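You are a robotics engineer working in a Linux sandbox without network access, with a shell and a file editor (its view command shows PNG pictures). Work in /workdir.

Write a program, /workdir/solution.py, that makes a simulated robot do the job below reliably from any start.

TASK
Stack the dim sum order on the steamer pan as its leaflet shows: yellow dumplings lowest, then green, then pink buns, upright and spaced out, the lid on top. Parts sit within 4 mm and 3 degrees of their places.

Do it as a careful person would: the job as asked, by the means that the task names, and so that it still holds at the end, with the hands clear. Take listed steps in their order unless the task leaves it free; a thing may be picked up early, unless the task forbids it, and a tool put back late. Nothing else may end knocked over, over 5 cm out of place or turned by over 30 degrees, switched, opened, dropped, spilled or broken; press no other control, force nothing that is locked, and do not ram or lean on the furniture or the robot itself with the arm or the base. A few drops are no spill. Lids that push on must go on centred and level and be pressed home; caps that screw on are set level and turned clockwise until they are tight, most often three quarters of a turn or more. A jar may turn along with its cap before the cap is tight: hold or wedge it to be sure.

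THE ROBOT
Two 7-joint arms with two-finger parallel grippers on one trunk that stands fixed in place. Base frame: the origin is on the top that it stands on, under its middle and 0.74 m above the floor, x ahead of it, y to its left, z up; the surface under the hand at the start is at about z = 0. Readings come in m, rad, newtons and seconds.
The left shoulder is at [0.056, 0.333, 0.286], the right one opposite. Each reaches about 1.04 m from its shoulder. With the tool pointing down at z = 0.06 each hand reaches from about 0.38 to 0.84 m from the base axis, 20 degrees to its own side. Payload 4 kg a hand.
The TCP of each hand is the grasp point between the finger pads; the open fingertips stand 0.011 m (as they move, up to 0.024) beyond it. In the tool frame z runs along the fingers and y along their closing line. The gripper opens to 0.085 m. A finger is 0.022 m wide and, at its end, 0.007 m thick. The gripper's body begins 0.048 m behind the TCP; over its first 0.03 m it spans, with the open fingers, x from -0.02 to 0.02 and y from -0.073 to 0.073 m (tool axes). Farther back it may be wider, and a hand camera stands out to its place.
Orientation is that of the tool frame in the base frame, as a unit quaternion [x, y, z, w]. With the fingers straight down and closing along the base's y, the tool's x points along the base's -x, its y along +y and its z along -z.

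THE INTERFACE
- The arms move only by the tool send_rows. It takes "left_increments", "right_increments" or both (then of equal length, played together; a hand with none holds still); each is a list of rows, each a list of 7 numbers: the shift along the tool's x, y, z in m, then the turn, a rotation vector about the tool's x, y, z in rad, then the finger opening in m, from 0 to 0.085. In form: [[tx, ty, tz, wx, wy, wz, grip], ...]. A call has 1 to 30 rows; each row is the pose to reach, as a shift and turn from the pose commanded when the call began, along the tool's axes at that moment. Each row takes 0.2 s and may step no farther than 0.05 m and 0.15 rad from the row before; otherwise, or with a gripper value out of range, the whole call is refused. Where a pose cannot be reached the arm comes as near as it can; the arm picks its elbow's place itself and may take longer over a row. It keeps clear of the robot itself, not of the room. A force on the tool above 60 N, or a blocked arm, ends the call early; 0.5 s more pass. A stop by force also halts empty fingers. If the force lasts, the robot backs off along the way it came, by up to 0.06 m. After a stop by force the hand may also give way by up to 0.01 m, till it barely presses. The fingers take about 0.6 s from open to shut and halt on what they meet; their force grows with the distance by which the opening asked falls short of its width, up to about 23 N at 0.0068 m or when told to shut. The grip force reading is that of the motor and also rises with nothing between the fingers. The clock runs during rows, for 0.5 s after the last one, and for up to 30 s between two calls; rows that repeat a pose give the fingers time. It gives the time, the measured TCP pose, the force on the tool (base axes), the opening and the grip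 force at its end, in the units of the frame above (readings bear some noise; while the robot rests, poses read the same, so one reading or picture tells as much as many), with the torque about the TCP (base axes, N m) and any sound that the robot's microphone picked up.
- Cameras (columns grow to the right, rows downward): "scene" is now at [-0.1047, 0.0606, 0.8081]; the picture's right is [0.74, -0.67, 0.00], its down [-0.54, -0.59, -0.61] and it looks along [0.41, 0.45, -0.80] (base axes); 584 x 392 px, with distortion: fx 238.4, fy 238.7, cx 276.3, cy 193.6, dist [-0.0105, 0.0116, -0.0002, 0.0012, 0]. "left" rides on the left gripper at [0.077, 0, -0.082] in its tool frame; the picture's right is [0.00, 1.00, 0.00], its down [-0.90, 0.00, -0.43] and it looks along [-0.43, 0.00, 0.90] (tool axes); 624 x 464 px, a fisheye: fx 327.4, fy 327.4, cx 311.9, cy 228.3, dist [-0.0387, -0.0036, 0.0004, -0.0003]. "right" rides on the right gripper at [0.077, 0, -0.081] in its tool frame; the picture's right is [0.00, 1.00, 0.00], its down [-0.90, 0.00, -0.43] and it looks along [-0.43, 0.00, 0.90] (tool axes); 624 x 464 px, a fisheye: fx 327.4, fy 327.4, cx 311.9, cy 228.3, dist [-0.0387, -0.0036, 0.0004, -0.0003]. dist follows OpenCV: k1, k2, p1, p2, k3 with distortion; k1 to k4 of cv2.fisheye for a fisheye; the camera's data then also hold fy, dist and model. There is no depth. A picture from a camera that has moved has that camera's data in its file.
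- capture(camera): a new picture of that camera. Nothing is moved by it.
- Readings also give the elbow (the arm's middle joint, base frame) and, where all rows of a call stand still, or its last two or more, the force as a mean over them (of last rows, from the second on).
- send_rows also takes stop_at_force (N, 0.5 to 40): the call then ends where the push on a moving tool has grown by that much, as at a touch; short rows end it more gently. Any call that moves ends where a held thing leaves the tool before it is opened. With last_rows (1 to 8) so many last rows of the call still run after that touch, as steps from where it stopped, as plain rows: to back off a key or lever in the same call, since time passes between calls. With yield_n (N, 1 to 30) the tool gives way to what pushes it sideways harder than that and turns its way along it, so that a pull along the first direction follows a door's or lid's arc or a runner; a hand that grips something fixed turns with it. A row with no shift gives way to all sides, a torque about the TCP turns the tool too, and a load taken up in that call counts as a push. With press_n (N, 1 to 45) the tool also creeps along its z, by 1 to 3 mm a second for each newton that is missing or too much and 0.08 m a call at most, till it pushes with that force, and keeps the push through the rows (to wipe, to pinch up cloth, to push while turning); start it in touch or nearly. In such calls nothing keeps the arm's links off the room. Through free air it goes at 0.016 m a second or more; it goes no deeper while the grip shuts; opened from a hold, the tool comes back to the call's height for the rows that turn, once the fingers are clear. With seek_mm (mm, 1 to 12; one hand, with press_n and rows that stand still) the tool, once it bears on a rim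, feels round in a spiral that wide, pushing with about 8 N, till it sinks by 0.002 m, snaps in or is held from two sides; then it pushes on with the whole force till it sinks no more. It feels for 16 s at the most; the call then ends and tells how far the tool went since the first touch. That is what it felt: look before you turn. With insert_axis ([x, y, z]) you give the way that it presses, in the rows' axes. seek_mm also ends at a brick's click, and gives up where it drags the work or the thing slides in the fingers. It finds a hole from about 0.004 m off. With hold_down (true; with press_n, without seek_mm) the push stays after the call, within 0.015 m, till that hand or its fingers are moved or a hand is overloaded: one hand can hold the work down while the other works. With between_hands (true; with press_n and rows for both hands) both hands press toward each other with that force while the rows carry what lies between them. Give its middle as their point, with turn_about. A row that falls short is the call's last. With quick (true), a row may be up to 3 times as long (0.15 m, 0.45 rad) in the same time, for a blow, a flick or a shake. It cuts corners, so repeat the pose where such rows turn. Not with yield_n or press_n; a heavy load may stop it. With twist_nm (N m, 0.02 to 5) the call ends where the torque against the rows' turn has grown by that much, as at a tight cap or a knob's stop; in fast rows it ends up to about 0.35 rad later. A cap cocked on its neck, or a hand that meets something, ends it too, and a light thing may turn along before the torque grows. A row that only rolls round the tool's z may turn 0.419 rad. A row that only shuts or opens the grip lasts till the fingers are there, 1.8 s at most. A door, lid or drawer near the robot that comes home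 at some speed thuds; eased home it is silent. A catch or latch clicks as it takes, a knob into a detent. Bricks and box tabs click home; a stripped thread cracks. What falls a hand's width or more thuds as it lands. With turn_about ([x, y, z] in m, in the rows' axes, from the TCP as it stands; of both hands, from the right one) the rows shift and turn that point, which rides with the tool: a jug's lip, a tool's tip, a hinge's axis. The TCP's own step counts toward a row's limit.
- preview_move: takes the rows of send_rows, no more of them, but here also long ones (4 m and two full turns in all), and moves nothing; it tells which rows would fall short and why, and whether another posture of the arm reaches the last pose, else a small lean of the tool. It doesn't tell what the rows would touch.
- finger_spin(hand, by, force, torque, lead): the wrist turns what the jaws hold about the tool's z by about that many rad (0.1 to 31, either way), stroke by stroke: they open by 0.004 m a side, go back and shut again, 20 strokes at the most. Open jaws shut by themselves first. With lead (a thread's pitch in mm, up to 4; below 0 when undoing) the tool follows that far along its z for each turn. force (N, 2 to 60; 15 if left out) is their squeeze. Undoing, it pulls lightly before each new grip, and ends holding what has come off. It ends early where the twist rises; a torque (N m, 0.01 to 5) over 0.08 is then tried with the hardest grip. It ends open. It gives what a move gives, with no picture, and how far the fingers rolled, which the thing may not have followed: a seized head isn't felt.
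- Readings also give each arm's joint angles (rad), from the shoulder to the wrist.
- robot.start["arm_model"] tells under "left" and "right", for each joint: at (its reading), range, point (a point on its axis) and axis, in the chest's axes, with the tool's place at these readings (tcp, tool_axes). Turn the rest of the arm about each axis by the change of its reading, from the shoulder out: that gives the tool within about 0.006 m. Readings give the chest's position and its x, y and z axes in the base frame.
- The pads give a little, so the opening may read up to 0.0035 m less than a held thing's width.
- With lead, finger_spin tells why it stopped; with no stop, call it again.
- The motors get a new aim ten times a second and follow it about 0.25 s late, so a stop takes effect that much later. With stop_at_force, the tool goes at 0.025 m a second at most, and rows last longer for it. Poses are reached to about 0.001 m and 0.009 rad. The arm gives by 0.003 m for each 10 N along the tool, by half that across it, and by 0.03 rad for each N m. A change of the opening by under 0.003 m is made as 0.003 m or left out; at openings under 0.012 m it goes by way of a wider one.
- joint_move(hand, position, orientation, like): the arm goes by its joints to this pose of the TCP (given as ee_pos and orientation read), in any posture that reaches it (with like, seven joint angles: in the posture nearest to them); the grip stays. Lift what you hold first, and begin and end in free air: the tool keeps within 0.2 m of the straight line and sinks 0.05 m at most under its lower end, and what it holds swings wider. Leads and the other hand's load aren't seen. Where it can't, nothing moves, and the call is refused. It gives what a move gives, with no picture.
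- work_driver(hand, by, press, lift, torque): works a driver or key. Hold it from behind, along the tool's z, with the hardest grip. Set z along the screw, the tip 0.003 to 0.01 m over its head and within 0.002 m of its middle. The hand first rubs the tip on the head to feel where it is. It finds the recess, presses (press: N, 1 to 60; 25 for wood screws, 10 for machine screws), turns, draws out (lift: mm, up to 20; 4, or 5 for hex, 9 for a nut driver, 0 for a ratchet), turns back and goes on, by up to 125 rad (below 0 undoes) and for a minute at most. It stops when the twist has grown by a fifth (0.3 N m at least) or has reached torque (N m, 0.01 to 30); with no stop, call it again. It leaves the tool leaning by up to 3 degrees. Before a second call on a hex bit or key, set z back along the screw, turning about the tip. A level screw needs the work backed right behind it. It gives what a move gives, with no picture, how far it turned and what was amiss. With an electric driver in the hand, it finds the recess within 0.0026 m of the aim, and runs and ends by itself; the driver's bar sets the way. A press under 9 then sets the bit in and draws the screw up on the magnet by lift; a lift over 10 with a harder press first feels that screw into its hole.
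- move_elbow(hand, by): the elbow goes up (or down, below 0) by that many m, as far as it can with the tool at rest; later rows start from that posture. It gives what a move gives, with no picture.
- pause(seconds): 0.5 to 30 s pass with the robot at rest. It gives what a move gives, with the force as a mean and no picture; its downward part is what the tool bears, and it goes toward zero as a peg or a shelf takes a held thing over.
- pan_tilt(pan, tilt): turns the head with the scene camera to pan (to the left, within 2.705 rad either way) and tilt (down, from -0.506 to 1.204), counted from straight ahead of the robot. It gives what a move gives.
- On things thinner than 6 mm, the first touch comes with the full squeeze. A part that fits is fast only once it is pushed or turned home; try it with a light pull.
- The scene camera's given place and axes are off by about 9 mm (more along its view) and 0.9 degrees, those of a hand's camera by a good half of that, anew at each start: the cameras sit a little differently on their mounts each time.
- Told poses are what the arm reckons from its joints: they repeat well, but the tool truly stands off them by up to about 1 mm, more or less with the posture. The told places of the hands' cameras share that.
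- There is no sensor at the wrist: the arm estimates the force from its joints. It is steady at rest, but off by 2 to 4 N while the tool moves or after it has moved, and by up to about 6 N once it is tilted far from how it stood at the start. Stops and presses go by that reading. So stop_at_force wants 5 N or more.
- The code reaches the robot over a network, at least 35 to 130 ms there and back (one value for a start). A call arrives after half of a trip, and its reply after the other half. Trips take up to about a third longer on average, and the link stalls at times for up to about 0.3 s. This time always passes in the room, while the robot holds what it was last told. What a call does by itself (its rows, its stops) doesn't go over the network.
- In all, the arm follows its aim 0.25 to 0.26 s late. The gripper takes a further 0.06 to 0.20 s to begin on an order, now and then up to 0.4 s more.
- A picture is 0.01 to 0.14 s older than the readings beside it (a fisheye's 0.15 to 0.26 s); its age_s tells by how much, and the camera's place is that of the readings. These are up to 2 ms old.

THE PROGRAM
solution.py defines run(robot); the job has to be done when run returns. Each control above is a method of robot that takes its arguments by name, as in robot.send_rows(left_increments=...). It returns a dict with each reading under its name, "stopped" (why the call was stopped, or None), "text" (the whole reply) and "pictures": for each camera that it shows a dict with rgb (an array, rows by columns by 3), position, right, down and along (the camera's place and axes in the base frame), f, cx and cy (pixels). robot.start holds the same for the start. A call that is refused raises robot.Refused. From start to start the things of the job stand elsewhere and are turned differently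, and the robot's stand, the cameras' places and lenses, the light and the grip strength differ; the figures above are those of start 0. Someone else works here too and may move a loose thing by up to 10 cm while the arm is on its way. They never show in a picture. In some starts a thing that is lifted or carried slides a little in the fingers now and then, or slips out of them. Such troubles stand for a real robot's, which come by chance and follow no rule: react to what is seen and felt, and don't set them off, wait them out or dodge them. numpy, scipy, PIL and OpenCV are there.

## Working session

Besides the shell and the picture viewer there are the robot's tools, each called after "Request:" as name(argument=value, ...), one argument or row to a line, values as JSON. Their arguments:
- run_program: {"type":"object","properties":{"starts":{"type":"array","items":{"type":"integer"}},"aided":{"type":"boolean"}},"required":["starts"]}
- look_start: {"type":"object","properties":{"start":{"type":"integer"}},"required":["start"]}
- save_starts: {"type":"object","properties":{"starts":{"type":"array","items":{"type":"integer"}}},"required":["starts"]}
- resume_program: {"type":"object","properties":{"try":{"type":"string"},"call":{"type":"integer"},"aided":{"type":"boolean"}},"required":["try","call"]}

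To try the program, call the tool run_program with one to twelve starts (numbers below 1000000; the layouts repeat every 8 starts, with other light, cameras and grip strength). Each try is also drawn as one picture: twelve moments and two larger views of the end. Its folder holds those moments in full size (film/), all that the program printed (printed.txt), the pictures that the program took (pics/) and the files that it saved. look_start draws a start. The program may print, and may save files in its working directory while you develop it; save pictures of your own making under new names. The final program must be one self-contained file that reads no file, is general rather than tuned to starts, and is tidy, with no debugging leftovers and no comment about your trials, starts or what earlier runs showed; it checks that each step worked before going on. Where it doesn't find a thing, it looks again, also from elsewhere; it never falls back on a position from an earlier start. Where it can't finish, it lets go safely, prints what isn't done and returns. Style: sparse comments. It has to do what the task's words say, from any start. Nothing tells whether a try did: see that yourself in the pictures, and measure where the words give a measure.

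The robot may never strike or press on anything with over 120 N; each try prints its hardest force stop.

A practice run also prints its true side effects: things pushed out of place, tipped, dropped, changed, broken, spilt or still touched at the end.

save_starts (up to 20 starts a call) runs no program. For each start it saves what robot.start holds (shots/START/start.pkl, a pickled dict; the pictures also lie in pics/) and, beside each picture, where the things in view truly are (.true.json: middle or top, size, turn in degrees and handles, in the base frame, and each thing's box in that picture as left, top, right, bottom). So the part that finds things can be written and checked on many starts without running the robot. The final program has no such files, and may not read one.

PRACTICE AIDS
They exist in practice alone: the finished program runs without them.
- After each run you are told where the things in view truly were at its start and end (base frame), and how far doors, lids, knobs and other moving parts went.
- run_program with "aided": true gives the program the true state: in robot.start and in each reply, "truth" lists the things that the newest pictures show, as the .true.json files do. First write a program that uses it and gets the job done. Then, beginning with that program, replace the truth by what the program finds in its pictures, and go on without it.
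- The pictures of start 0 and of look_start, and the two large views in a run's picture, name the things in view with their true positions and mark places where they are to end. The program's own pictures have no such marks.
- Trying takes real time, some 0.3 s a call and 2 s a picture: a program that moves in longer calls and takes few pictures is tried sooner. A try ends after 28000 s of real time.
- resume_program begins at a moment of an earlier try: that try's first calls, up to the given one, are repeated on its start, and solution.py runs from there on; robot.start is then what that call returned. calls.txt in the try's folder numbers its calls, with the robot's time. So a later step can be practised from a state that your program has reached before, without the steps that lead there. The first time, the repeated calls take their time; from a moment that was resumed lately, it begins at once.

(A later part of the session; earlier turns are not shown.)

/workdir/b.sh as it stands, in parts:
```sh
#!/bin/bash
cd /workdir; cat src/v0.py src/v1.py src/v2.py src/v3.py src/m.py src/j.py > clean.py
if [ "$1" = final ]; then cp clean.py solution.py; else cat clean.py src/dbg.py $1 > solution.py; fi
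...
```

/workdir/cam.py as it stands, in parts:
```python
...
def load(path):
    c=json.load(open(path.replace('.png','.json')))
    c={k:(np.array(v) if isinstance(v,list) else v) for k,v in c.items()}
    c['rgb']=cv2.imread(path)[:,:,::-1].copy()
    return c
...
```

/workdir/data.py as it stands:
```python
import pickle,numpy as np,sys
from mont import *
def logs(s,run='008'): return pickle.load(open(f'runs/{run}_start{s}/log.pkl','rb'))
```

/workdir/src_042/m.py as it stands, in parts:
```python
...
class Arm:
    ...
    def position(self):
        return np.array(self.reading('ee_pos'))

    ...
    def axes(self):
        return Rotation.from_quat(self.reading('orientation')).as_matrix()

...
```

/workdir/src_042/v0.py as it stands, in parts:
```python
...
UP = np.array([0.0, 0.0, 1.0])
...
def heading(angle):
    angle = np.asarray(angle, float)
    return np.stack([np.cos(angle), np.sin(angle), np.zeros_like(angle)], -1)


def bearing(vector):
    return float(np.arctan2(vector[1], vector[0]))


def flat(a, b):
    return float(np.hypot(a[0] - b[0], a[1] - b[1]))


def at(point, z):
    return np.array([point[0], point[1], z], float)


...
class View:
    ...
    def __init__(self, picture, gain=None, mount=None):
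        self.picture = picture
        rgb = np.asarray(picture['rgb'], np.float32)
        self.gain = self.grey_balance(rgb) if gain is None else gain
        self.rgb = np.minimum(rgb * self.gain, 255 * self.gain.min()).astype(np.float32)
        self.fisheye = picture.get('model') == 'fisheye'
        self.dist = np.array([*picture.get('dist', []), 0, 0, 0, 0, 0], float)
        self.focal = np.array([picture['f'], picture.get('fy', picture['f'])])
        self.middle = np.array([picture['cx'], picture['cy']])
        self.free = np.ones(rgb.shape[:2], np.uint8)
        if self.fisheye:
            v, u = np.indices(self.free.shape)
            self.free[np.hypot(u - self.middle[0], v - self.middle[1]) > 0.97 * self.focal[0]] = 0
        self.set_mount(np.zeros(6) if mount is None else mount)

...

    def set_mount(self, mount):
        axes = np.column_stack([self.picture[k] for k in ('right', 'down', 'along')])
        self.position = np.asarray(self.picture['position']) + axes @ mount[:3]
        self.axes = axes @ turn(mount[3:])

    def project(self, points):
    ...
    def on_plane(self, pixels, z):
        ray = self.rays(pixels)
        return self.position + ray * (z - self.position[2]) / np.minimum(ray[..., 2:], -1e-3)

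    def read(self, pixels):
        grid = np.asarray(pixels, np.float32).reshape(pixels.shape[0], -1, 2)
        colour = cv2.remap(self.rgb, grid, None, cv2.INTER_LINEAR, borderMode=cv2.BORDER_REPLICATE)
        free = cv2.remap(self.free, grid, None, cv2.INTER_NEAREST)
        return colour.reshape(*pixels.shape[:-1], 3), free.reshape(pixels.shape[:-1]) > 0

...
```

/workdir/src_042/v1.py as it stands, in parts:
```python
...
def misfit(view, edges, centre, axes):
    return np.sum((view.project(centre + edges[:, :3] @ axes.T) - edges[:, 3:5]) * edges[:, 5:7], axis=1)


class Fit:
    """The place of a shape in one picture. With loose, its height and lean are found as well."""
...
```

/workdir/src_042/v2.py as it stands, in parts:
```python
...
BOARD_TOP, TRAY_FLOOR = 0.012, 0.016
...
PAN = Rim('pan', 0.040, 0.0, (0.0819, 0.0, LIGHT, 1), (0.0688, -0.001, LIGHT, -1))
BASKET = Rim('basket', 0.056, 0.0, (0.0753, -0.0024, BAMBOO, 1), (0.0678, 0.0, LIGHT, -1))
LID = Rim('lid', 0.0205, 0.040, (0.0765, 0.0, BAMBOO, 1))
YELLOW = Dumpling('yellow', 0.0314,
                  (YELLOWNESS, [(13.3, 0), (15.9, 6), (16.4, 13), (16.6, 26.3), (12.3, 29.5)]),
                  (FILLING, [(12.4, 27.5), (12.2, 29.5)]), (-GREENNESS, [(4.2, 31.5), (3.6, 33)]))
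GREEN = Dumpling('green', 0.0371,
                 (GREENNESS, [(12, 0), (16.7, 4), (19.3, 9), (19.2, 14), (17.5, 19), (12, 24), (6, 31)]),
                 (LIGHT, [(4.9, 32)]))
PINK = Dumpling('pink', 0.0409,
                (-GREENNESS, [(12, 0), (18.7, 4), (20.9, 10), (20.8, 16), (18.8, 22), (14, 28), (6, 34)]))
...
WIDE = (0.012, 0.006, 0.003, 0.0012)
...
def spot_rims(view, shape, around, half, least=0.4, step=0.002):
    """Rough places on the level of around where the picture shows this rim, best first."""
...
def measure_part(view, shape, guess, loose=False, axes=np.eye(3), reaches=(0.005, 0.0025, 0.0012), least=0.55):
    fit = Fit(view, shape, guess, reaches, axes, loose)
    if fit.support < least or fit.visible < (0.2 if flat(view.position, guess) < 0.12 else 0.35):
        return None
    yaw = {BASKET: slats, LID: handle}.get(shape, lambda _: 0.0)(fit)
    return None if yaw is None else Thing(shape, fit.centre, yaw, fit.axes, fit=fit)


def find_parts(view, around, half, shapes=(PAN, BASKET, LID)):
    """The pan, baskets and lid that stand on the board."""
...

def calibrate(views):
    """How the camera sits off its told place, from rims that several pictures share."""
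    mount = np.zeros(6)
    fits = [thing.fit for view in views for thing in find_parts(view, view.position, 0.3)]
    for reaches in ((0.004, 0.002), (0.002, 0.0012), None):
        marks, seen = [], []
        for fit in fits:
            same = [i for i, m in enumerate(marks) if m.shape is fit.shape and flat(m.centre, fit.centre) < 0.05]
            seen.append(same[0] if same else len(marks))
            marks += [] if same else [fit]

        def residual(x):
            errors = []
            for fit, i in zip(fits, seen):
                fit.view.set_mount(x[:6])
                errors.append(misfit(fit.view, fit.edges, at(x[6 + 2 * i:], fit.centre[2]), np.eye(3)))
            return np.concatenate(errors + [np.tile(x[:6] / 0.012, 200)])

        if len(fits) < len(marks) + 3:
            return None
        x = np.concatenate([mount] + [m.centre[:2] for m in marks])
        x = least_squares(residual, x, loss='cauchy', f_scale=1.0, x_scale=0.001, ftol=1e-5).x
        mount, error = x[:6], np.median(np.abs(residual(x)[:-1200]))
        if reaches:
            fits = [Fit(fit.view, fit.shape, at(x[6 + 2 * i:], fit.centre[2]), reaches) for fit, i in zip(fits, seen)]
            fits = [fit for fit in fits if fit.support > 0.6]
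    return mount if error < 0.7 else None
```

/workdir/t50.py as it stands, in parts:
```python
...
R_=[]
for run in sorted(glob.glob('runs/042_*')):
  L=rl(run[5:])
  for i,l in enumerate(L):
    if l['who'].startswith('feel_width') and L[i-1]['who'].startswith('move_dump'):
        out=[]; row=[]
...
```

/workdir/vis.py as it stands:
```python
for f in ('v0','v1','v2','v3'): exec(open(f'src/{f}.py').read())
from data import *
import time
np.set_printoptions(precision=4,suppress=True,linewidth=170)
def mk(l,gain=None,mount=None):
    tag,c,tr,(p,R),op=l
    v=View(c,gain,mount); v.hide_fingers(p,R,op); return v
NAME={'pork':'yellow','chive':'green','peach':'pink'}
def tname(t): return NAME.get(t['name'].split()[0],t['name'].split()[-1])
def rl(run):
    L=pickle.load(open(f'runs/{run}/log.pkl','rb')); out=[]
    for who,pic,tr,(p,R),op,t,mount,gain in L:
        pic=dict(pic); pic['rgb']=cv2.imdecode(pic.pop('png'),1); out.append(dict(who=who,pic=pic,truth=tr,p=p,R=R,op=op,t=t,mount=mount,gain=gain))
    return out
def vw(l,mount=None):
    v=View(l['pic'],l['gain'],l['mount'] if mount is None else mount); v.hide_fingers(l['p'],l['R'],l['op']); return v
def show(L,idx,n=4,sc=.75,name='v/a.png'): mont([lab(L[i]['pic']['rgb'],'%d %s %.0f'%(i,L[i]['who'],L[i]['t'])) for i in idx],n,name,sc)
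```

```bash
cd /workdir; cat > t51.py <<'E'
exec(open('vis.py').read())
import sys,glob
K={'yellow':YELLOW,'green':GREEN,'pink':PINK}
R_=[]
for run in sorted(glob.glob('runs/042_*')+glob.glob('runs/040_*')):
  L=rl(run[5:])
  for i,l in enumerate(L):
    if l['who'].startswith('feel_width') and L[i-1]['who'].startswith('move_dump') and i+5<len(L):
        # error of in-hand offset estimates, in the level frame of the tool
        def tru(m):
            ts=[t for t in m['truth'] if tname(t) in K]
            t=min(ts,key=lambda t:np.linalg.norm(np.array(t['centre'])-m['p']))
            return K[tname(t)],np.array(t['centre'])-UP*t['size'][2]/2
        def F(m):
            yaw=bearing(m['R'][:,0]); return np.stack([heading(yaw),heading(yaw-np.pi/2)],1)
        kind,f0=tru(L[i-1]); 
        e0=(Fit(vw(L[i-2]),kind,f0,(0.005,0.003,0.0015)).centre-L[i+1]['p'])@F(l); e0[1]=0
        e1=(Fit(vw(L[i-1]),kind,f0,(0.005,0.003,0.0015)).centre-L[i+1]['p'])@F(l); e1[1]=0
        es=[];T=[]
        for j in (i+2,i+3,i+4):
            m=L[j]; k,f=tru(m); T.append((f-m['p'])@F(m))
            es.append((Fit(vw(m),kind,f,(0.005,0.003,0.0015)).centre-m['p'])@F(m))
        if np.linalg.norm(tru(L[i+2])[1]-L[i+2]['p'])>.03: continue
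        t=(T[1]+T[2])/2
        row=np.concatenate([e0-t,e1-t,es[0]-t,es[1]-t,es[2]-t,T[0]-t])*1e3
        R_.append([list(K).index(kind.name),*row])
        if np.hypot(*row[:2])>1.9: print(run[5:],kind.name,'%.0f'%l['t'],np.round(row,1).reshape(-1,2).tolist())
R_=np.array(R_)
for k in range(3):
    r=R_[R_[:,0]==k,1:]; print(k,len(r)); print(r.mean(0).round(2)); print(r.std(0).round(2))
E
python3 t51.py
```

```text
040_start10 pink 525 [[2.8, -0.1], [1.5, -0.1], [0.4, -0.5], [0.8, 0.1], [0.2, 0.4], [1.1, 0.4]]
042_start81 yellow 214 [[3.2, 0.3], [2.6, 0.3], [2.9, -0.1], [2.4, 0.4], [3.0, 0.4], [0.2, -0.2]]
042_start81 green 382 [[1.9, 0.0], [2.5, 0.0], [3.1, 0.1], [3.0, 0.2], [3.0, -0.0], [1.3, -0.3]]
042_start81 green 418 [[1.8, 0.7], [2.5, 0.7], [2.5, 0.9], [2.7, 0.9], [2.7, 0.9], [-0.2, 1.0]]
042_start81 pink 562 [[2.4, 1.0], [2.7, 1.0], [2.9, 1.2], [3.0, 1.2], [3.3, 0.3], [0.0, 1.1]]
0 63
[-0.07 -0.06 -0.05 -0.06 -0.12 -0.09 -0.14 -0.11 -0.12 -0.1   0.04 -0.08]
[0.78 0.46 0.75 0.46 0.82 0.52 0.74 0.48 0.78 0.47 0.5  0.53]
1 43
[ 0.36  0.05  0.52  0.05  0.37  0.05  0.51  0.05  0.46  0.06 -0.09  0.01]
[0.69 0.36 0.73 0.36 0.72 0.56 0.72 0.53 0.72 0.5  0.56 0.63]
2 47
[ 0.2   0.01  0.32  0.01  0.35  0.14  0.27 -0.1   0.38 -0.08  0.03  0.11]
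[0.79 0.38 0.75 0.38 0.74 0.66 0.68 0.52 0.72 0.53 0.54 0.52]
```

```bash
cd /workdir; sed -i 's/R_.append(\[list(K).index(kind.name),\*row\])/R_.append([list(K).index(kind.name),*row]); PS.setdefault((run[5:],str((l["mount"]*1e3).round(1))),[]).append(row[[0,6,7]])/; s/^R_=\[\]/R_=[];PS={}/' t51.py; cat >> t51.py <<'E'
for k,v in PS.items(): print(k,np.mean(v,0).round(1),np.std(v,0).round(1))
E
python3 t51.py | tail -16
```

```text
('040_start10', '[ 3.3 -8.4  0.3  6.2  1.6  2.4]') [-0.   0.1 -0.2] [1.2 0.6 0.5]
('040_start33', '[-5.5 -1.8 -3.2 -3.   4.8 -8. ]') [ 0.4  0.  -0.2] [0.5 0.5 0.4]
('040_start44', '[ 7.   2.2  7.4 -0.2  8.5  2.6]') [-0.  -0.1  0.2] [0.5 0.3 0.3]
('040_start47', '[-1.6 -2.7  1.8 -1.3  0.1 -2.4]') [-0.2 -0.4 -0.2] [0.5 0.7 0.1]
('040_start67', '[ 2.6  1.1 -8.   1.8 11.8  5.2]') [0.2 0.2 0. ] [0.5 0.4 0.5]
('040_start77', '[ -0.9  -2.7  -0.9  -2.9  -2.7 -11. ]') [ 0.   0.4 -0.4] [0.7 0.4 0.2]
('040_start8', '[ -3.5  -1.3 -11.   -6.7  -1.6  -1.3]') [ 0.1 -0.1 -0.7] [0.4 0.5 0.1]
('042_start69', '[-4.1 -4.3  8.6  2.4 -0.9  0.5]') [-0.4 -0.4 -0.1] [0.6 0.5 0.4]
('042_start79', '[-3.4  3.4 -5.2  8.7 -5.5  1.9]') [-0.2  0.  -0.4] [0.5 0.5 0.7]
('042_start80', '[-1.4 -3.9 -7.3  7.3 13.5  1.9]') [0.1 0.3 0.1] [0.5 0.4 0.3]
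('042_start81', '[  1.7   5.6 -13.8  -1.4   0.2  -1.5]') [1.3 2.  0.4] [1.1 0.7 0.4]
('042_start83', '[ 1.6 -2.9 -3.8 -1.6  4.4 -6.6]') [-0.2  0.1 -0. ] [0.6 0.6 0.3]
('042_start84', '[-2.5 -1.9 -2.7 -0.3 -0.7  3.3]') [ 0.1  0.  -0.3] [0.6 0.5 0.7]
('042_start85', '[ -2.5  -2.3  -2.4   2.7  11.8 -11.9]') [ 0.  -0.   0.2] [0.5 0.3 0.4]
('042_start86', '[ 5.1  1.9 -2.7 -1.4 -4.3 -2.8]') [-0.2 -0.1  0.4] [0.5 0.6 0.6]
('042_start87', '[ 3.9 -7.4 -4.9 -2.7 -1.3  1.9]') [0.6 0.4 0.1] [0.8 0.6 0.3]
```

```bash
cd /workdir; cat > t52.py <<'E'
exec(open('vis.py').read())
import sys
L=rl(sys.argv[1])
idx=[i for i,l in enumerate(L) if l['mount'] is None]
print([(i,L[i]['who'],round(L[i]['t'])) for i in idx]); show(L,idx,4,.6)
mount=L[-1]['mount']; print(mount*1e3)
off={'basket':.028,'lid':-.0095,'pan':.02}
for i in idx:
    v=vw(L[i],mount)
    out=[]
    for t in find_parts(v,v.position,.3):
        c=[x for x in L[i]['truth'] if tname(x)==t.shape.name]
        x=min(c,key=lambda x:flat(x['centre'],t.centre)); out.append((t.shape.name,np.round(x['centre'][:2],3).tolist(),((t.centre-x['centre'])[:2]*1e3).round(1).tolist(),round(t.fit.support,2)))
    print(i,v.position.round(2),out)
E
python3 t52.py 042_start81
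```

```text
[(0, 'look/search', 23), (1, 'look/search', 29), (2, 'look/search', 33), (3, 'look/search', 38), (4, 'look/search', 42), (5, 'look/search', 45), (6, 'look/search', 50), (7, 'look/search', 54), (8, 'look/search', 59), (9, 'look/search', 64), (10, 'look/tune_camera', 68), (11, 'look/tune_camera', 72), (12, 'look/tune_camera', 75), (13, 'look/tune_camera', 80)]
[  1.7269   5.6119 -13.8278  -1.3581   0.1711  -1.4777]
0 [ 0.32 -0.03  0.45] [('pan', [0.444, -0.054], [0.2, 0.1], np.float64(1.0)), ('basket', [0.271, 0.008], [1.0, -0.4], np.float64(1.0)), ('lid', [0.441, 0.123], [-0.0, 0.1], np.float64(1.0))]
1 [ 0.01 -0.07  0.45] [('basket', [0.125, -0.088], [-0.5, -0.6], np.float64(0.97)), ('basket', [0.23, -0.228], [-1.2, 0.0], np.float64(0.98)), ('basket', [0.271, 0.008], [-0.7, -0.3], np.float64(0.95))]
2 [ 0.2  -0.25  0.45] [('pan', [0.444, -0.054], [-0.2, -0.4], np.float64(0.91)), ('basket', [0.23, -0.228], [-0.8, -0.6], np.float64(0.99)), ('basket', [0.125, -0.088], [0.2, -1.7], np.float64(0.96)), ('basket', [0.271, 0.008], [-0.3, -0.9], np.float64(0.95))]
3 [0.7  0.06 0.45] [('pan', [0.444, -0.054], [-0.2, 0.1], np.float64(1.0)), ('lid', [0.441, 0.123], [-1.5, -0.0], np.float64(1.0))]Traceback (most recent call last):
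  File "/workdir/t52.py", line 13, in <module>
    x=min(c,key=lambda x:flat(x['centre'],t.centre)); out.append((t.shape.name,np.round(x['centre'][:2],3).tolist(),((t.centre-x['centre'])[:2]*1e3).round(1).tolist(),round(t.fit.support,2)))
ValueError: min() iterable argument is empty
```

View /workdir/v/a.png

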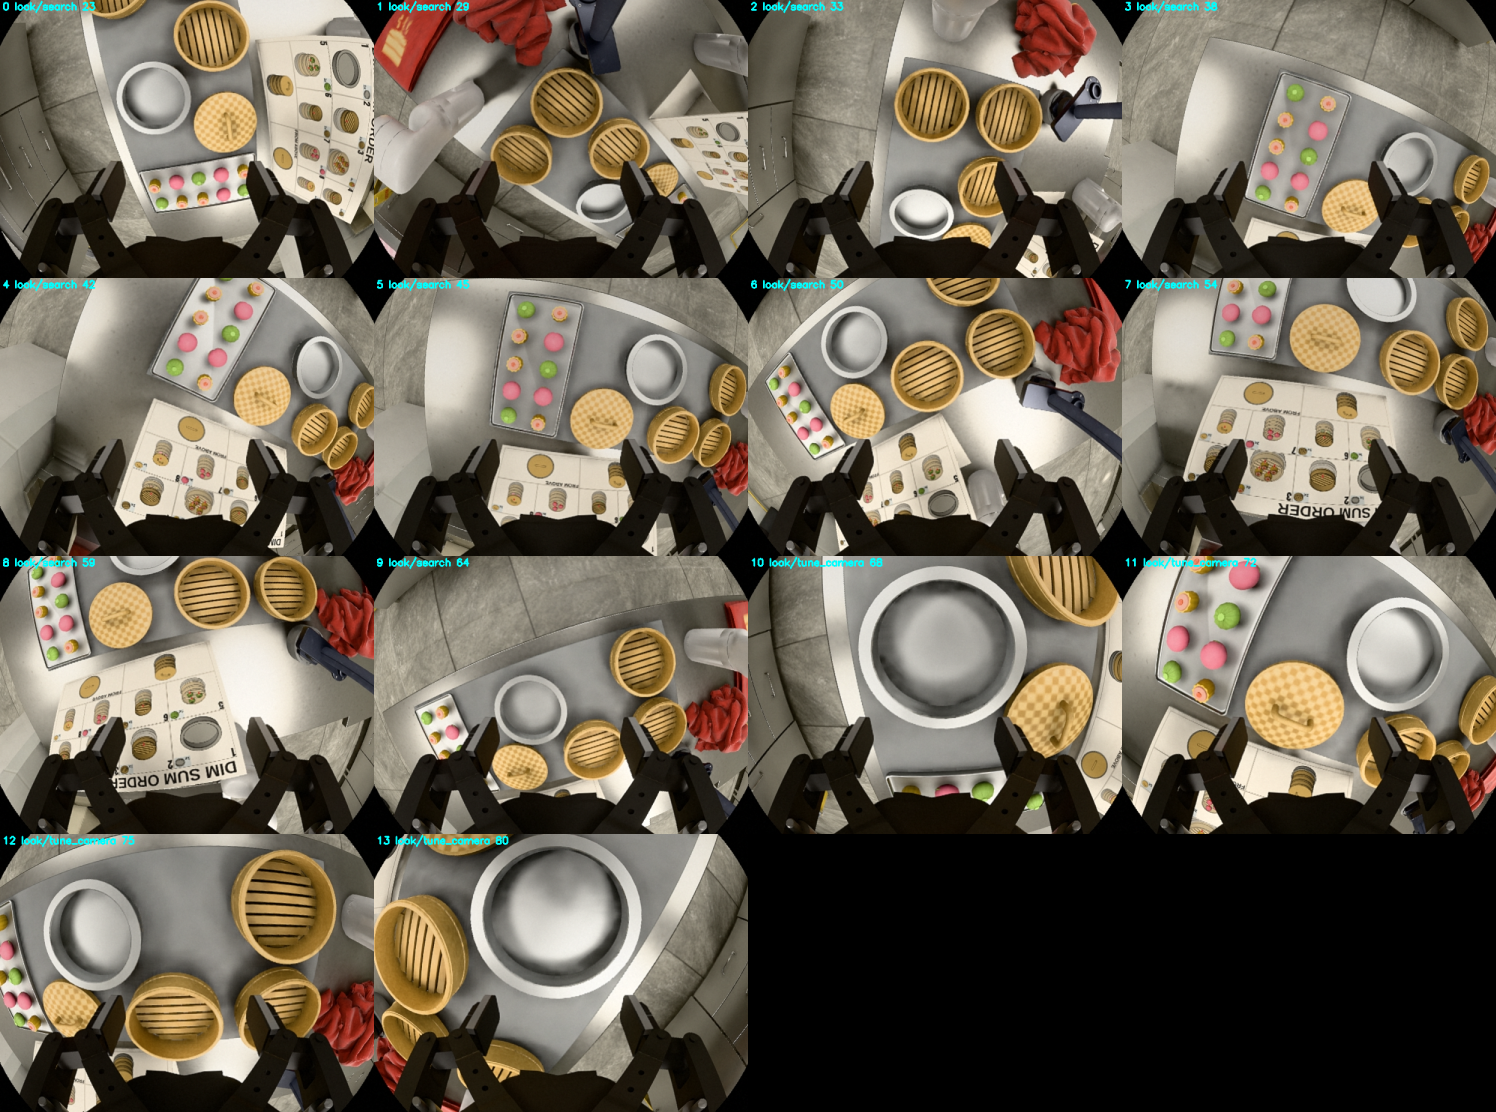

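```bash
cd /workdir; cat > t53.py <<'E'
exec(open('vis.py').read())
import sys
L=rl(sys.argv[1]); K={'yellow':YELLOW,'green':GREEN,'pink':PINK}
for i,l in enumerate(L):
    if l['mount'] is None or not l['who'].startswith(('move_dump','set_down','look/look_at')): continue
    v=vw(l); E=[]
    yaw=bearing(l['R'][:,0]); F=np.stack([heading(yaw),heading(yaw-np.pi/2)],1)
    for t in l['truth']:
        if tname(t) in K and np.linalg.norm(t['centre']-v.position)<.26:
            foot=np.array(t['centre'])-UP*t['size'][2]/2
            f=Fit(v,K[tname(t)],foot,(0.005,0.003,0.0015))
            if f.support>.5 and f.visible>.3: E.append((np.linalg.norm(t['centre']-l['p']),*((f.centre-foot)@F*1e3)))
    if E and i<75:
        E=np.array(sorted(E)); print(i,l['who'][:12],'p',l['p'].round(2),'yaw %.0f tilt %.2f'%(np.degrees(yaw),np.arccos(min(1,-l['R'][2,2]))),'near',E[0,1:].round(1),'all',len(E),E[:,1:].mean(0).round(1))
E
python3 t53.py 042_start81
```

```text
23 move_dumplin p [0.68 0.03 0.1 ] yaw -8 tilt 0.15 near [0.3 1.3] all 4 [0.5 1.7]
24 move_dumplin p [0.67 0.02 0.08] yaw -8 tilt 0.15 near [0.9 0.6] all 4 [1.  1.4]
27 move_dumplin p [0.68 0.02 0.09] yaw -8 tilt 0.16 near [1.3 1. ] all 4 [1.4 1.5]
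28 move_dumplin p [ 0.48 -0.06  0.15] yaw -7 tilt 0.15 near [1.2 0.7] all 1 [1.2 0.7]
29 set_down/mov p [ 0.47 -0.06  0.12] yaw -7 tilt 0.15 near [1.6 0.1] all 1 [1.6 0.1]
30 look/look_at p [ 0.41 -0.05  0.2 ] yaw -7 tilt 0.01 near [-1.1  0.5] all 1 [-1.1  0.5]
31 move_dumplin p [0.71 0.12 0.11] yaw -8 tilt 0.15 near [1.  0.9] all 3 [1.3 0.6]
32 move_dumplin p [0.7  0.12 0.08] yaw -7 tilt 0.16 near [1.6 1.2] all 3 [2.  0.8]
35 move_dumplin p [0.71 0.12 0.09] yaw -8 tilt 0.15 near [1.6 0.3] all 3 [1.7 0.5]
36 move_dumplin p [ 0.44 -0.09  0.15] yaw -112 tilt 0.16 near [2.5 0.1] all 1 [2.5 0.1]
37 set_down/mov p [ 0.44 -0.08  0.12] yaw -112 tilt 0.15 near [2.6 0. ] all 1 [2.6 0. ]
38 look/look_at p [ 0.46 -0.02  0.2 ] yaw -113 tilt 0.00 near [1.2 0.9] all 2 [1.3 0.6]
39 move_dumplin p [0.67 0.17 0.1 ] yaw -82 tilt 0.00 near [2.9 0.3] all 7 [ 3.1 -0. ]
40 move_dumplin p [0.67 0.17 0.07] yaw -82 tilt 0.00 near [2.2 0. ] all 6 [ 2.4 -0.4]
43 move_dumplin p [0.67 0.17 0.09] yaw -82 tilt 0.00 near [2.6 0.2] all 6 [ 2.1 -0.7]
44 move_dumplin p [ 0.45 -0.02  0.15] yaw -97 tilt 0.00 near [2.5 0.6] all 3 [1.4 0.7]
45 set_down/mov p [ 0.45 -0.02  0.12] yaw -98 tilt 0.01 near [2.9 0.1] all 3 [2.5 1. ]
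46 look/look_at p [ 0.45 -0.02  0.2 ] yaw -98 tilt 0.00 near [2.  0.8] all 3 [1.6 0.8]
47 move_dumplin p [ 0.45 -0.02  0.16] yaw 82 tilt 0.15 near [-0.7 -0.4] all 3 [-0.4 -0.3]
48 move_dumplin p [ 0.45 -0.02  0.12] yaw 82 tilt 0.15 near [ 1.  -0.5] all 4 [ 0.6 -1.1]
51 move_dumplin p [ 0.45 -0.02  0.15] yaw 82 tilt 0.15 near [ 0.9 -0.4] all 2 [ 0.2 -0.1]
52 move_dumplin p [ 0.45 -0.02  0.15] yaw 91 tilt 0.15 near [ 1.4 -0.4] all 2 [ 0.7 -0.1]
53 set_down/mov p [ 0.45 -0.03  0.12] yaw 90 tilt 0.15 near [1.6 0. ] all 2 [0.2 0.3]
54 look/look_at p [ 0.43 -0.08  0.2 ] yaw 60 tilt 0.00 near [-1.2  0.6] all 3 [-1.   0.3]
55 move_dumplin p [0.54 0.23 0.1 ] yaw 67 tilt 0.01 near [ 1.  -0.2] all 5 [ 1.2 -1.1]
56 move_dumplin p [0.54 0.23 0.07] yaw 68 tilt 0.01 near [ 0.6 -0.3] all 3 [ 1.  -1.1]
57 move_dumplin p [0.54 0.23 0.1 ] yaw 68 tilt 0.01 near [ 0.2 -0.2] all 5 [ 1.1 -0.8]
58 move_dumplin p [0.57 0.25 0.1 ] yaw 45 tilt 0.01 near [0.  0.7] all 5 [ 0.8 -0.1]
59 move_dumplin p [0.57 0.25 0.07] yaw 45 tilt 0.00 near [0.8 0.5] all 4 [ 1.5 -0.6]
62 move_dumplin p [0.57 0.25 0.09] yaw 45 tilt 0.00 near [1.3 0.7] all 5 [ 1.6 -0.3]
63 move_dumplin p [ 0.41 -0.05  0.15] yaw -15 tilt 0.01 near [1.5 0.9] all 4 [0.4 0.7]
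64 set_down/mov p [ 0.41 -0.05  0.12] yaw -15 tilt 0.01 near [0.5 0.7] all 4 [0.5 0.8]
65 look/look_at p [ 0.41 -0.05  0.2 ] yaw -15 tilt 0.00 near [0.2 0.7] all 4 [-0.1  0.8]
72 move_dumplin p [0.74 0.06 0.1 ] yaw 0 tilt 0.30 near [1.2 1.2] all 2 [1.4 1.2]
73 move_dumplin p [0.73 0.07 0.08] yaw -0 tilt 0.30 near [1.7 1.4] all 1 [1.7 1.4]
```

```bash
cd /workdir; cat > t54.py <<'E'
exec(open('vis.py').read())
import sys,glob
from multiprocessing import Pool
K={'yellow':YELLOW,'green':GREEN,'pink':PINK}; P={'pan':PAN,'basket':BASKET,'lid':LID}; off={'basket':.028,'lid':-.0095,'pan':.02}
def one(run):
    L=rl(run); m0=L[-1]['mount']; D=[]
    for l in L:
        if not l['who'].startswith(('move_dump','look/')): continue
        v=vw(l,m0)
        for t in l['truth']:
            n=tname(t); d=np.linalg.norm(t['centre']-v.position)
            if n in K and d<.2: sh,c=K[n],np.array(t['centre'])-UP*t['size'][2]/2
            elif n in P and d<.45 and l['who'].startswith('look'): sh,c=P[n],np.array(t['centre'])+UP*off[n]
            else: continue
            if t['tilt']>1: continue
            f=Fit(v,sh,c,(0.004,0.002,0.0015))
            if f.support>.6 and f.visible>.3: D.append((v,f.edges[::1 if n in K else 3],c))
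    def res(x):
        o=[]
        for v,e,c in D:
            v.set_mount(x[:6]); o.append(misfit(v,e,c+x[6:9],np.eye(3)))
        return np.concatenate(o+[np.tile(x[6:]/.003,20)])
    x=least_squares(res,np.r_[m0,0,0,0],loss='cauchy',f_scale=2.,x_scale=.001,ftol=1e-4).x
    pickle.dump(x,open(f'runs/{run}/mount.pkl','wb'))
    return run,(m0*1e3).round(1),((x[:6]-m0)*1e3).round(1),(x[6:]*1e3).round(1)
with Pool(4) as p:
    for r in p.map(one,[r[5:] for r in sorted(glob.glob('runs/042_*')+glob.glob('runs/040_*')) if '040_start69' not in r]): print(*r)
E
OMP_NUM_THREADS=1 python3 t54.py; nproc
```

```text
040_start10 [ 3.3 -8.4  0.3  6.2  1.6  2.4] [ 0.6  0.8 -1.2  2.5 -1.8  0. ] [-0.5 -0.1  1. ]
040_start33 [-5.5 -1.8 -3.2 -3.   4.8 -8. ] [-0.5 -0.1  0.2  0.2  1.3  0.1] [ 0.5  0.6 -0.8]
040_start44 [ 7.   2.2  7.4 -0.2  8.5  2.6] [-0.  -0.7  1.1  0.  -0.3  0.3] [ 0.1 -0.4 -1.6]
040_start47 [-1.6 -2.7  1.8 -1.3  0.1 -2.4] [ 0.  -0.6  0.8 -0.3  0.3 -0.6] [ 0.1  0.3 -1.3]
040_start67 [ 2.6  1.1 -8.   1.8 11.8  5.2] [ 0.2  0.2 -0.   1.4 -2.1  3.2] [ 0.   0.3 -0.3]
040_start77 [ -0.9  -2.7  -0.9  -2.9  -2.7 -11. ] [ 0.5  0.1  0.6  1.7 -1.7  0. ] [ 0.  -0.1 -1.3]
040_start8 [ -3.5  -1.3 -11.   -6.7  -1.6  -1.3] [ 1.6 -0.9  1.3  1.7 -6.4  3.9] [ 0.1 -0.1 -2.7]
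042_start69 [-4.1 -4.3  8.6  2.4 -0.9  0.5] [ 0.  -0.5  1.9  0.2 -0.8  0.6] [-0.1  0.3 -1.5]
042_start79 [-3.4  3.4 -5.2  8.7 -5.5  1.9] [ 0.2  0.4  0.6  2.8 -0.2  1.3] [-0.5  0.9 -1.2]
042_start80 [-1.4 -3.9 -7.3  7.3 13.5  1.9] [-0.4  0.5 -0.6  0.   1.   0.8] [-0.1 -0.2  0.5]
042_start81 [  1.7   5.6 -13.8  -1.4   0.2  -1.5] [ 0.3  2.5 -1.3  7.2 -1.7  2. ] [-0.3 -0.6  0. ]
042_start83 [ 1.6 -2.9 -3.8 -1.6  4.4 -6.6] [-0.1 -0.5  1.   0.4 -0.  -0.1] [ 0.2 -0.2 -1.1]
042_start84 [-2.5 -1.9 -2.7 -0.3 -0.7  3.3] [ 0.  -0.4  1.   0.6 -0.   0.6] [-0.7  0.5 -1.6]
042_start85 [ -2.5  -2.3  -2.4   2.7  11.8 -11.9] [-0.4 -0.   0.5  0.6  1.5  0.1] [-0.5 -0.3 -1.1]
042_start86 [ 5.1  1.9 -2.7 -1.4 -4.3 -2.8] [-0.4 -0.2  0.5  1.   1.2  1.8] [-0.5 -0.5 -1.2]
042_start87 [ 3.9 -7.4 -4.9 -2.7 -1.3  1.9] [ 0.1  0.3 -0.3  1.7 -0.8 -1.8] [-0.2 -0.2 -0.4]
2
```

```bash
cd /workdir; cat > t55.py <<'E'
exec(open('vis.py').read())
import sys,glob
from multiprocessing import Pool
src=open('src/v2.py').read(); src=src[src.index('def calibrate'):]
def variant(*reps):
    s=src
    for a,b in reps:
        assert a in s; s=s.replace(a,b)
    g=dict(globals()); exec(s,g); return g['calibrate']
V={'cur':variant(),'weak':variant(('0.012, 200','0.012, 10'),(':-1200',':-60'))}
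def one(run):
    L=rl(run); x=pickle.load(open(f'runs/{run}/mount.pkl','rb'))
    g=[l for l in L if l['who'].startswith('set_down')][0]
    pt=g['p']+[0,0,-.005]; px=vw(g,x[:6]).project(pt+[0,0,x[8]])
    yaw=bearing(g['R'][:,0]); F=np.stack([heading(yaw),heading(yaw-np.pi/2)],1)
    it=[i for i,l in enumerate(L) if 'tune' in l['who']]; s=[i for i,l in enumerate(L) if 'search' in l['who'] and i<it[0]]
    if int(run.split('start')[1])%8==5:
        gaps=np.diff([L[i]['t'] for i in s]); s=s[gaps.argmax()+1:]
    out=[]
    for name,idx in (('cur',s[:4]+it),('weak',s[:4]+it),('cur',s[:4]+it+[it[-1]+k for k in (1,2,3)])):
        m=V[name]([vw(L[i],np.zeros(6)) for i in idx])
        out+=list((vw(g,m).on_plane(px,pt[2])-pt)@F*1e3)
    return run,np.array(out).round(1)
with Pool(2) as p:
    R=p.map(one,[r[5:] for r in sorted(glob.glob('runs/042_*')+glob.glob('runs/040_*')) if '040_start69' not in r])
for r in R: print(*r)
print(np.sqrt(np.mean([r[1]**2 for r in R],0)))
E
OMP_NUM_THREADS=1 python3 t55.py
```

```text
040_start10 [ 0.4 -0.4  0.4 -0.4  0.5 -0.4]
040_start33 [0.3 0.3 0.3 0.2 0.2 0.3]
040_start44 [-0.4  0.1 -0.3  0.  -0.2  0.2]
040_start47 [-0.2 -0.1 -0.1 -0.1 -0.2 -0.1]
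040_start67 [ 0.1  0.2  0.  -0.   0.3  0.1]
040_start77 [ 0.4 -0.3  0.5 -0.2  0.3 -0.1]
040_start8 [-0.3 -0.7  0.6  0.1 -0.7 -1.5]
042_start69 [-0.5  0.1 -0.8  0.  -0.4 -0.2]
042_start79 [ 0.6 -0.1  0.4 -0.1  0.3 -0.3]
042_start80 [0.4 0.3 0.4 0.2 0.4 0.3]
042_start81 [ 2.1  0.  -0.   0.7  2.1  0. ]
042_start83 [-0.3  0.1 -0.3  0.1 -0.2 -0. ]
042_start84 [-0.1 -0.  -0.1 -0.1 -0.1 -0. ]
042_start85 [0.3 0.3 0.3 0.2 0.2 0.3]
042_start86 [0.1 0.3 0.1 0.4 0.1 0.3]
042_start87 [ 0.4 -0.   0.5 -0.   0.5  0. ]
[0.625  0.2727 0.3849 0.2525 0.623  0.4308]
```

```bash
cd /workdir; python3 - <<'E'
s=open('t55.py').read()
s=s.replace("V={'cur':variant(),","W=(('0.012, 200','0.012, 10'),(':-1200',':-60'))\nV={'tol':variant(('ftol=1e-5','ftol=1e-9')),'weaktol':variant(*W,('ftol=1e-5','ftol=1e-9')),'weak4':variant(*W,('((0.004, 0.002), (0.002, 0.0012), None)','((0.004, 0.002), (0.004, 0.002), (0.002, 0.0012), None)')),")
s=s.replace("(('cur',s[:4]+it),('weak',s[:4]+it),('cur',s[:4]+it+[it[-1]+k for k in (1,2,3)]))","(('tol',s[:4]+it),('weaktol',s[:4]+it),('weak4',s[:4]+it))")
s=s.replace("    return run,np.array(out).round(1)","    return run,np.array(out).round(1),[[t.shape.name[0] for t in find_parts(v,v.position,.3)] for v in [vw(L[i],np.zeros(6)) for i in it]]")
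open('t56.py','w').write(s)
E
OMP_NUM_THREADS=1 python3 t56.py
```

```text
040_start10 [ 0.4 -0.4  0.4 -0.4  0.4 -0.4] [['p', 'b'], ['p', 'l'], ['p', 'b', 'b', 'b', 'l'], ['p', 'b', 'l']]
040_start33 [0.3 0.3 0.3 0.2 0.3 0.2] [['p', 'l'], ['p', 'b', 'l'], ['p', 'b', 'b', 'b', 'l'], ['p', 'b']]
040_start44 [-0.4  0.1 -0.3  0.  -0.3  0. ] [['p', 'b'], ['p', 'b', 'l'], ['p', 'b', 'b', 'b', 'l'], ['p', 'b']]
040_start47 [-0.2 -0.1 -0.1 -0.1 -0.1 -0.1] [['p', 'l'], ['p', 'b', 'l'], ['p', 'b', 'b', 'b', 'l'], ['p', 'b', 'b']]
040_start67 [ 0.1  0.2  0.  -0.   0.  -0. ] [['p', 'b'], ['b', 'l'], ['p', 'b', 'b', 'l'], ['p']]
040_start77 [ 0.4 -0.3  0.5 -0.2  0.5 -0.2] [['p', 'l'], ['p', 'b', 'l'], ['p', 'b', 'b', 'b', 'l'], ['p', 'b']]
040_start8 [-0.3 -0.7  0.6  0.1  0.6  0. ] [[], ['p', 'l'], ['b'], ['b']]
042_start69 [-0.5  0.1 -0.8  0.  -0.8  0. ] [[], ['l'], ['p'], []]
042_start79 [ 0.6 -0.1  0.4 -0.1  0.4 -0.1] [['p', 'l'], ['p', 'b', 'l'], ['p', 'b', 'b', 'b'], ['p', 'b']]
042_start80 [0.4 0.3 0.4 0.2 0.4 0.2] [['p', 'b'], ['p', 'b', 'l'], ['p', 'b', 'b', 'b', 'l'], ['p', 'b']]
042_start81 [ 2.1  0.  -0.   0.7 -0.   0.7] [[], [], [], []]
042_start83 [-0.3  0.1 -0.3  0.1 -0.3  0.1] [['p', 'b'], ['p', 'b', 'l'], ['p', 'b', 'b', 'b', 'l'], ['p', 'b', 'l']]
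042_start84 [-0.1 -0.  -0.1 -0.1 -0.1 -0.1] [['p', 'b'], ['p', 'b', 'l'], ['p', 'b', 'b', 'b', 'l'], ['p', 'b', 'l']]
042_start85 [0.3 0.3 0.3 0.2 0.3 0.2] [['p', 'l'], ['p', 'l'], ['p', 'b', 'b', 'b', 'l'], ['p', 'b']]
042_start86 [0.1 0.3 0.1 0.4 0.1 0.4] [['p', 'b'], ['p', 'b', 'l'], ['p', 'b', 'b', 'b'], ['p', 'l']]
042_start87 [ 0.4 -0.   0.5 -0.   0.5 -0. ] [['p', 'l'], ['p', 'l'], ['p', 'b', 'b', 'b', 'l'], ['p', 'b', 'b']]
[0.625  0.2727 0.3849 0.2525 0.3849 0.2512]
```

```bash
cd /workdir; python3 - <<'E'
s=open('src/v2.py').read()
i=s.index('def calibrate')
s=s[:i]+'''def calibrate(views):
    """How the camera sits off its told place, from rims that several pictures share."""
    mount = np.zeros(6)
    for _ in range(3):
        for view in views:
            view.set_mount(mount)
        fits = [thing.fit for view in views for thing in find_parts(view, view.position, 0.3)]
        marks, seen = [], []
        for fit in fits:
            same = [i for i, m in enumerate(marks) if m.shape is fit.shape and flat(m.centre, fit.centre) < 0.05]
            seen.append(same[0] if same else len(marks))
            marks += [] if same else [fit]

        def residual(x):
            errors = [np.tile(x[:6] / 0.012, 10)]
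            for fit, i in zip(fits, seen):
                fit.view.set_mount(x[:6])
                errors.append(misfit(fit.view, fit.edges, at(x[6 + 2 * i:], fit.centre[2]), np.eye(3)))
            return np.concatenate(errors)

        if len(fits) < len(marks) + 3:
            return None
        x = np.concatenate([mount] + [m.centre[:2] for m in marks])
        x = least_squares(residual, x, loss='cauchy', f_scale=1.0, x_scale=0.001, ftol=1e-5).x
        mount = x[:6]
    return mount if np.median(np.abs(residual(x))) < 0.7 else None
'''
open('src/v2.py','w').write(s)
E
cat > t57.py <<'E'
exec(open('vis.py').read())
import sys,glob
from multiprocessing import Pool
def one(run):
    L=rl(run); x=pickle.load(open(f'runs/{run}/mount.pkl','rb'))
    g=[l for l in L if l['who'].startswith('set_down')][0]
    pt=g['p']+[0,0,-.005]; px=vw(g,x[:6]).project(pt+[0,0,x[8]])
    yaw=bearing(g['R'][:,0]); F=np.stack([heading(yaw),heading(yaw-np.pi/2)],1)
    it=[i for i,l in enumerate(L) if 'tune' in l['who']]; s=[i for i,l in enumerate(L) if 'search' in l['who'] and i<it[0]]
    if int(run.split('start')[1])%8==5:
        gaps=np.diff([L[i]['t'] for i in s]); s=s[gaps.argmax()+1:]
    out=[];cnt=[]
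    for z in (None,-.019,.019):
        dz=0 if z is None else x[2]-z
        def V(l,m):
            l=dict(l); l['pic']=dict(l['pic']); l['pic']['position']=np.array(l['pic']['position'])+dz*np.array(l['pic']['along']); return vw(l,m)
        vs=[V(L[i],np.zeros(6)) for i in s[:4]+it]
        cnt.append('|'.join(''.join(t.shape.name[0] for t in find_parts(v,v.position,.3)) for v in vs[:-4]))
        t0=time.time(); m=calibrate(vs); dt=time.time()-t0
        out+=[9,9] if m is None else list((V(g,m).on_plane(px,pt[2])-pt)@F*1e3)
    return run,np.array(out).round(1),round(dt,1),cnt
with Pool(2) as p:
    R=p.map(one,[r[5:] for r in sorted(glob.glob('runs/042_*')+glob.glob('runs/040_*')) if '040_start69' not in r])
for r in R: print(*r)
print(np.sqrt(np.mean([r[1]**2 for r in R],0)))
E
OMP_NUM_THREADS=1 python3 t57.py
```

```text
040_start10 [ 0.4 -0.4  0.4 -0.3  9.   9. ] 3.4 ['pbl|pl|pbbb|pbbb', 'pbl|pb|pbbb|pbbb', 'l|pb|pb|']
040_start33 [0.3 0.2 0.4 0.3 0.4 0.3] 11.6 ['pbl|bbb|pbbb|p', 'pll|ll|pll|', 'pbl|bbb|pbbb|p']
040_start44 [-0.3  0.   9.   9.  -0.4  0. ] 9.2 ['pbl|pbbbl', 'pll|ll', 'bl|pbbbl']
040_start47 [-0.1 -0.1 -0.1 -0.1 -0.1 -0.1] 12.2 ['pbl|bbb|pbbb|l', 'pll|lll|pll|bl', 'pbl|bbb|pbbb|l']
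040_start67 [-0.2  0.  -0.1 -0.   9.   9. ] 2.8 ['pbl|bbb|l', 'pbl|bll|l', 'pbl|pbbb|']
040_start77 [ 0.5 -0.2  9.   9.   9.   9. ] 2.8 ['pbl|bbb|l', 'pbl|ll|', 'pbl|bbb|']
040_start8 [0.1 0.3 9.  9.  0.1 0.4] 7.6 ['pbl|p', 'pll|', 'pbl|pl']
042_start69 [0.8 0.7 9.  9.  9.  9. ] 2.7 ['pbl|bbb|', 'pbl|bll|pl', 'pbl|bb|']
042_start79 [ 0.4 -0.   0.4 -0.   0.4 -0. ] 10.8 ['pbl|bbb|pbbb|pl', 'pbl|bl|pbl|pl', 'pbl|bbb|bb|pl']
042_start80 [0.4 0.2 0.4 0.2 9.  9. ] 3.6 ['pbl|pl|pbbb|pbbb', 'pbl|p|pbbb|pbbb', 'l||b|']
042_start81 [0.8 0.  0.8 0.  0.8 0. ] 11.6 ['pll|bb|pbll|p', 'pll|l|pbll|p', 'pbl|bbb|pbbb|p']
042_start83 [-0.3  0.1  9.   9.  -0.3  0. ] 11.0 ['pbl|pbbb|l', 'pll|pbbl|l', 'pbl|pbbb|l']
042_start84 [-0.1 -0.1 -0.1 -0.  -0.1 -0.1] 13.0 ['pbl|l|pbbb|pbbb', 'pl|p|pbll|pbll', 'b|l|pbbb|bbb']
042_start85 [0.3 0.2 0.3 0.2 9.  9. ] 2.8 ['pbbbl|bbb|', 'plll|pbbl|l', 'pbbl|bb|']
042_start86 [ 0.2  0.4 30.1  0.9  0.2  0.4] 12.4 ['pbl|p|pbbb|pbbb', 'pl|p|pll|lll', 'pbl||pbbb|pbbb']
042_start87 [ 0.5 -0.   0.5 -0.   9.   9. ] 3.1 ['pbl|bbb|pbbb|pl', 'pbl|bbb|pl|p', 'l|b|pb|pl']
[0.4131 0.261  9.0577 5.0379 5.9597 5.9552]
```

```bash
cd /workdir; grep -h "mount left" runs/*/notes.txt | awk '{print $4,$5,$6,$7,$8,$9}' | tr -d '[],' | sort -u | python3 -c "
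import sys,numpy as np
a=np.loadtxt(sys.stdin); print(len(a),a.std(0).round(1),a.min(0),a.max(0))"
python3 - <<'E'
s=open('src/v2.py').read()
s=s.replace('''def calibrate(views):
    """How the camera sits off its told place, from rims that several pictures share."""
    mount = np.zeros(6)
''','''def rough_mount(view):
    """How far the camera sits off its told place along its view, from how large the rims look; None without rims."""
    offsets = []
    for shape in (PAN, BASKET):
        for guess in spot_rims(view, shape, at(view.position, BOARD_TOP + shape.below), 0.3, 0.3, 0.003):
            part = measure_part(view, shape, guess, True, reaches=WIDE[1:], least=0.8)
            if part and part.axes[2, 2] > 0.99 and abs(part.centre[2] - guess[2]) < 0.035:
                offsets.append((guess[2] - part.centre[2]) / view.axes[2, 2])
    return np.array([0, 0, np.median(offsets), 0, 0, 0]) if offsets else None


def calibrate(views, mount):
    """How the camera sits off its told place, from rims that several pictures share."""
    mount = np.zeros(6) if mount is None else mount
''')
open('src/v2.py','w').write(s)
s=open('src/v0.py').read()
s=s.replace("self.set_mount(np.zeros(6) if mount is None else mount)","self.set_mount(mount)")
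s=s.replace("""    def set_mount(self, mount):
""","""    def set_mount(self, mount):
        self.mount = mount = np.zeros(6) if mount is None else mount
""")
open('src/v0.py','w').write(s)
s=open('src/v2.py').read()
s=s.replace("def calibrate(views, mount):","def calibrate(views):").replace("    mount = np.zeros(6) if mount is None else mount\n","    mount = views[-1].mount\n")
open('src/v2.py','w').write(s)
s=open('t57.py').read()
s=s.replace("(None,-.019,.019)","(None,-.024,.024)")
s=s.replace("        cnt.append('|'","""        rs=[rough_mount(v) for v in vs[:-4]]; cnt.append([None if r is None else round((r[2]-x[2]+dz)*1e3) for r in rs]); r=([r for r in rs if r is not None]+[None])[0]
        for v in vs: v.set_mount(r)
        if z is None: cnt.append('|'""")
open('t57.py','w').write(s)
E
OMP_NUM_THREADS=1 python3 t57.py
```

```text
60 [3.7 3.5 6.4 4.2 4.7 4.8] [ -7.6  -8.7 -13.8  -8.1  -5.5 -11.9] [10.   5.6 13.9  8.7 13.5  7.7]
040_start10 [ 0.4 -0.4  0.4 -0.3  0.4 -0.4] 14.1 [[5, 2, 4, 4], 'pbl|pl|pbbb|pbbb', [6, 5, 3, 4], [6, 0, -2, 5]]
040_start33 [0.3 0.2 0.4 0.3 0.4 0.3] 12.8 [[-1, -1, -1, -4], 'pbl|bbb|pbbb|p', [-1, None, 0, -4], [-1, -1, -1, -4]]
040_start44 [-0.3  0.  -0.4  0.  -0.4  0. ] 10.1 [[0, -3], 'pbl|pbbbl', [None, -3], [0, -3]]
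040_start47 [-0.1 -0.1 -0.1 -0.1 -0.1 -0.1] 12.7 [[-1, 0, -1, None], 'pbl|bbb|pbbb|l', [-1, -1, -1, 1], [-1, 0, -1, None]]
040_start67 [-0.2  0.  -0.1 -0.  -0.2  0. ] 10.7 [[0, -1, None], 'pbl|pbbb|l', [0, 10, None], [0, -1, None]]
040_start77 [ 0.5 -0.2  0.5 -0.2  0.5 -0.1] 10.3 [[0, 0, None], 'pbl|bbb|l', [-1, -1, None], [0, 0, None]]
040_start8 [0.1 0.3 0.1 0.4 0.1 0.4] 8.5 [[-4, -4], 'pbl|pl', [None, -4], [-4, -6]]
042_start69 [0.8 0.7 0.8 0.6 0.8 0.7] 10.1 [[0, 1, None], 'pbl|bbb|', [0, None, 3], [1, 1, None]]
042_start79 [ 0.4 -0.   0.4 -0.   0.4 -0. ] 12.3 [[-3, -3, 0, 1], 'pbl|bbb|pbbb|pl', [-3, None, 1, 0], [-3, -3, 0, 0]]
042_start80 [0.4 0.2 0.4 0.2 0.4 0.2] 12.4 [[4, -3, 4, 6], 'pbl|pl|pbbb|pbbb', [4, -5, 5, 6], [4, None, None, 8]]
042_start81 [ 0.8  0.   0.8  0.   0.8 -0. ] 12.4 [[-4, -4, -1, -1], 'pbl|bbb|pbbb|pl', [-4, -4, 0, -2], [-4, -4, -2, None]]
042_start83 [-0.3  0.1 -0.3  0.1 -0.3  0. ] 10.7 [[1, 0, None], 'pbl|pbbb|l', [2, 0, None], [1, 0, None]]
042_start84 [-0.1 -0.1 -0.1 -0.  -0.1 -0.1] 9.6 [[0, None, -1, -1], 'pbl|l|pbbb|pbbb', [1, 2, -1, -1], [1, None, -1, -1]]
042_start85 [0.3 0.2 0.4 0.2 0.3 0.2] 8.1 [[-2, 0, None], 'pbbbl|bbb|l', [-1, 2, None], [-2, 0, None]]
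042_start86 [0.2 0.4 0.2 0.4 0.2 0.4] 9.9 [[-3, None, -3, -4], 'pbl|p|pbbb|pbbb', [-1, None, -6, -3], [-3, None, -3, -4]]
042_start87 [ 0.5 -0.   0.5 -0.   0.5  0. ] 10.7 [[3, 2, 1, 0], 'pbl|bbb|pbbb|pl', [3, 2, 1, 4], [3, 2, -1, -2]]
[0.4131 0.261  0.4265 0.25   0.4235 0.2704]
```

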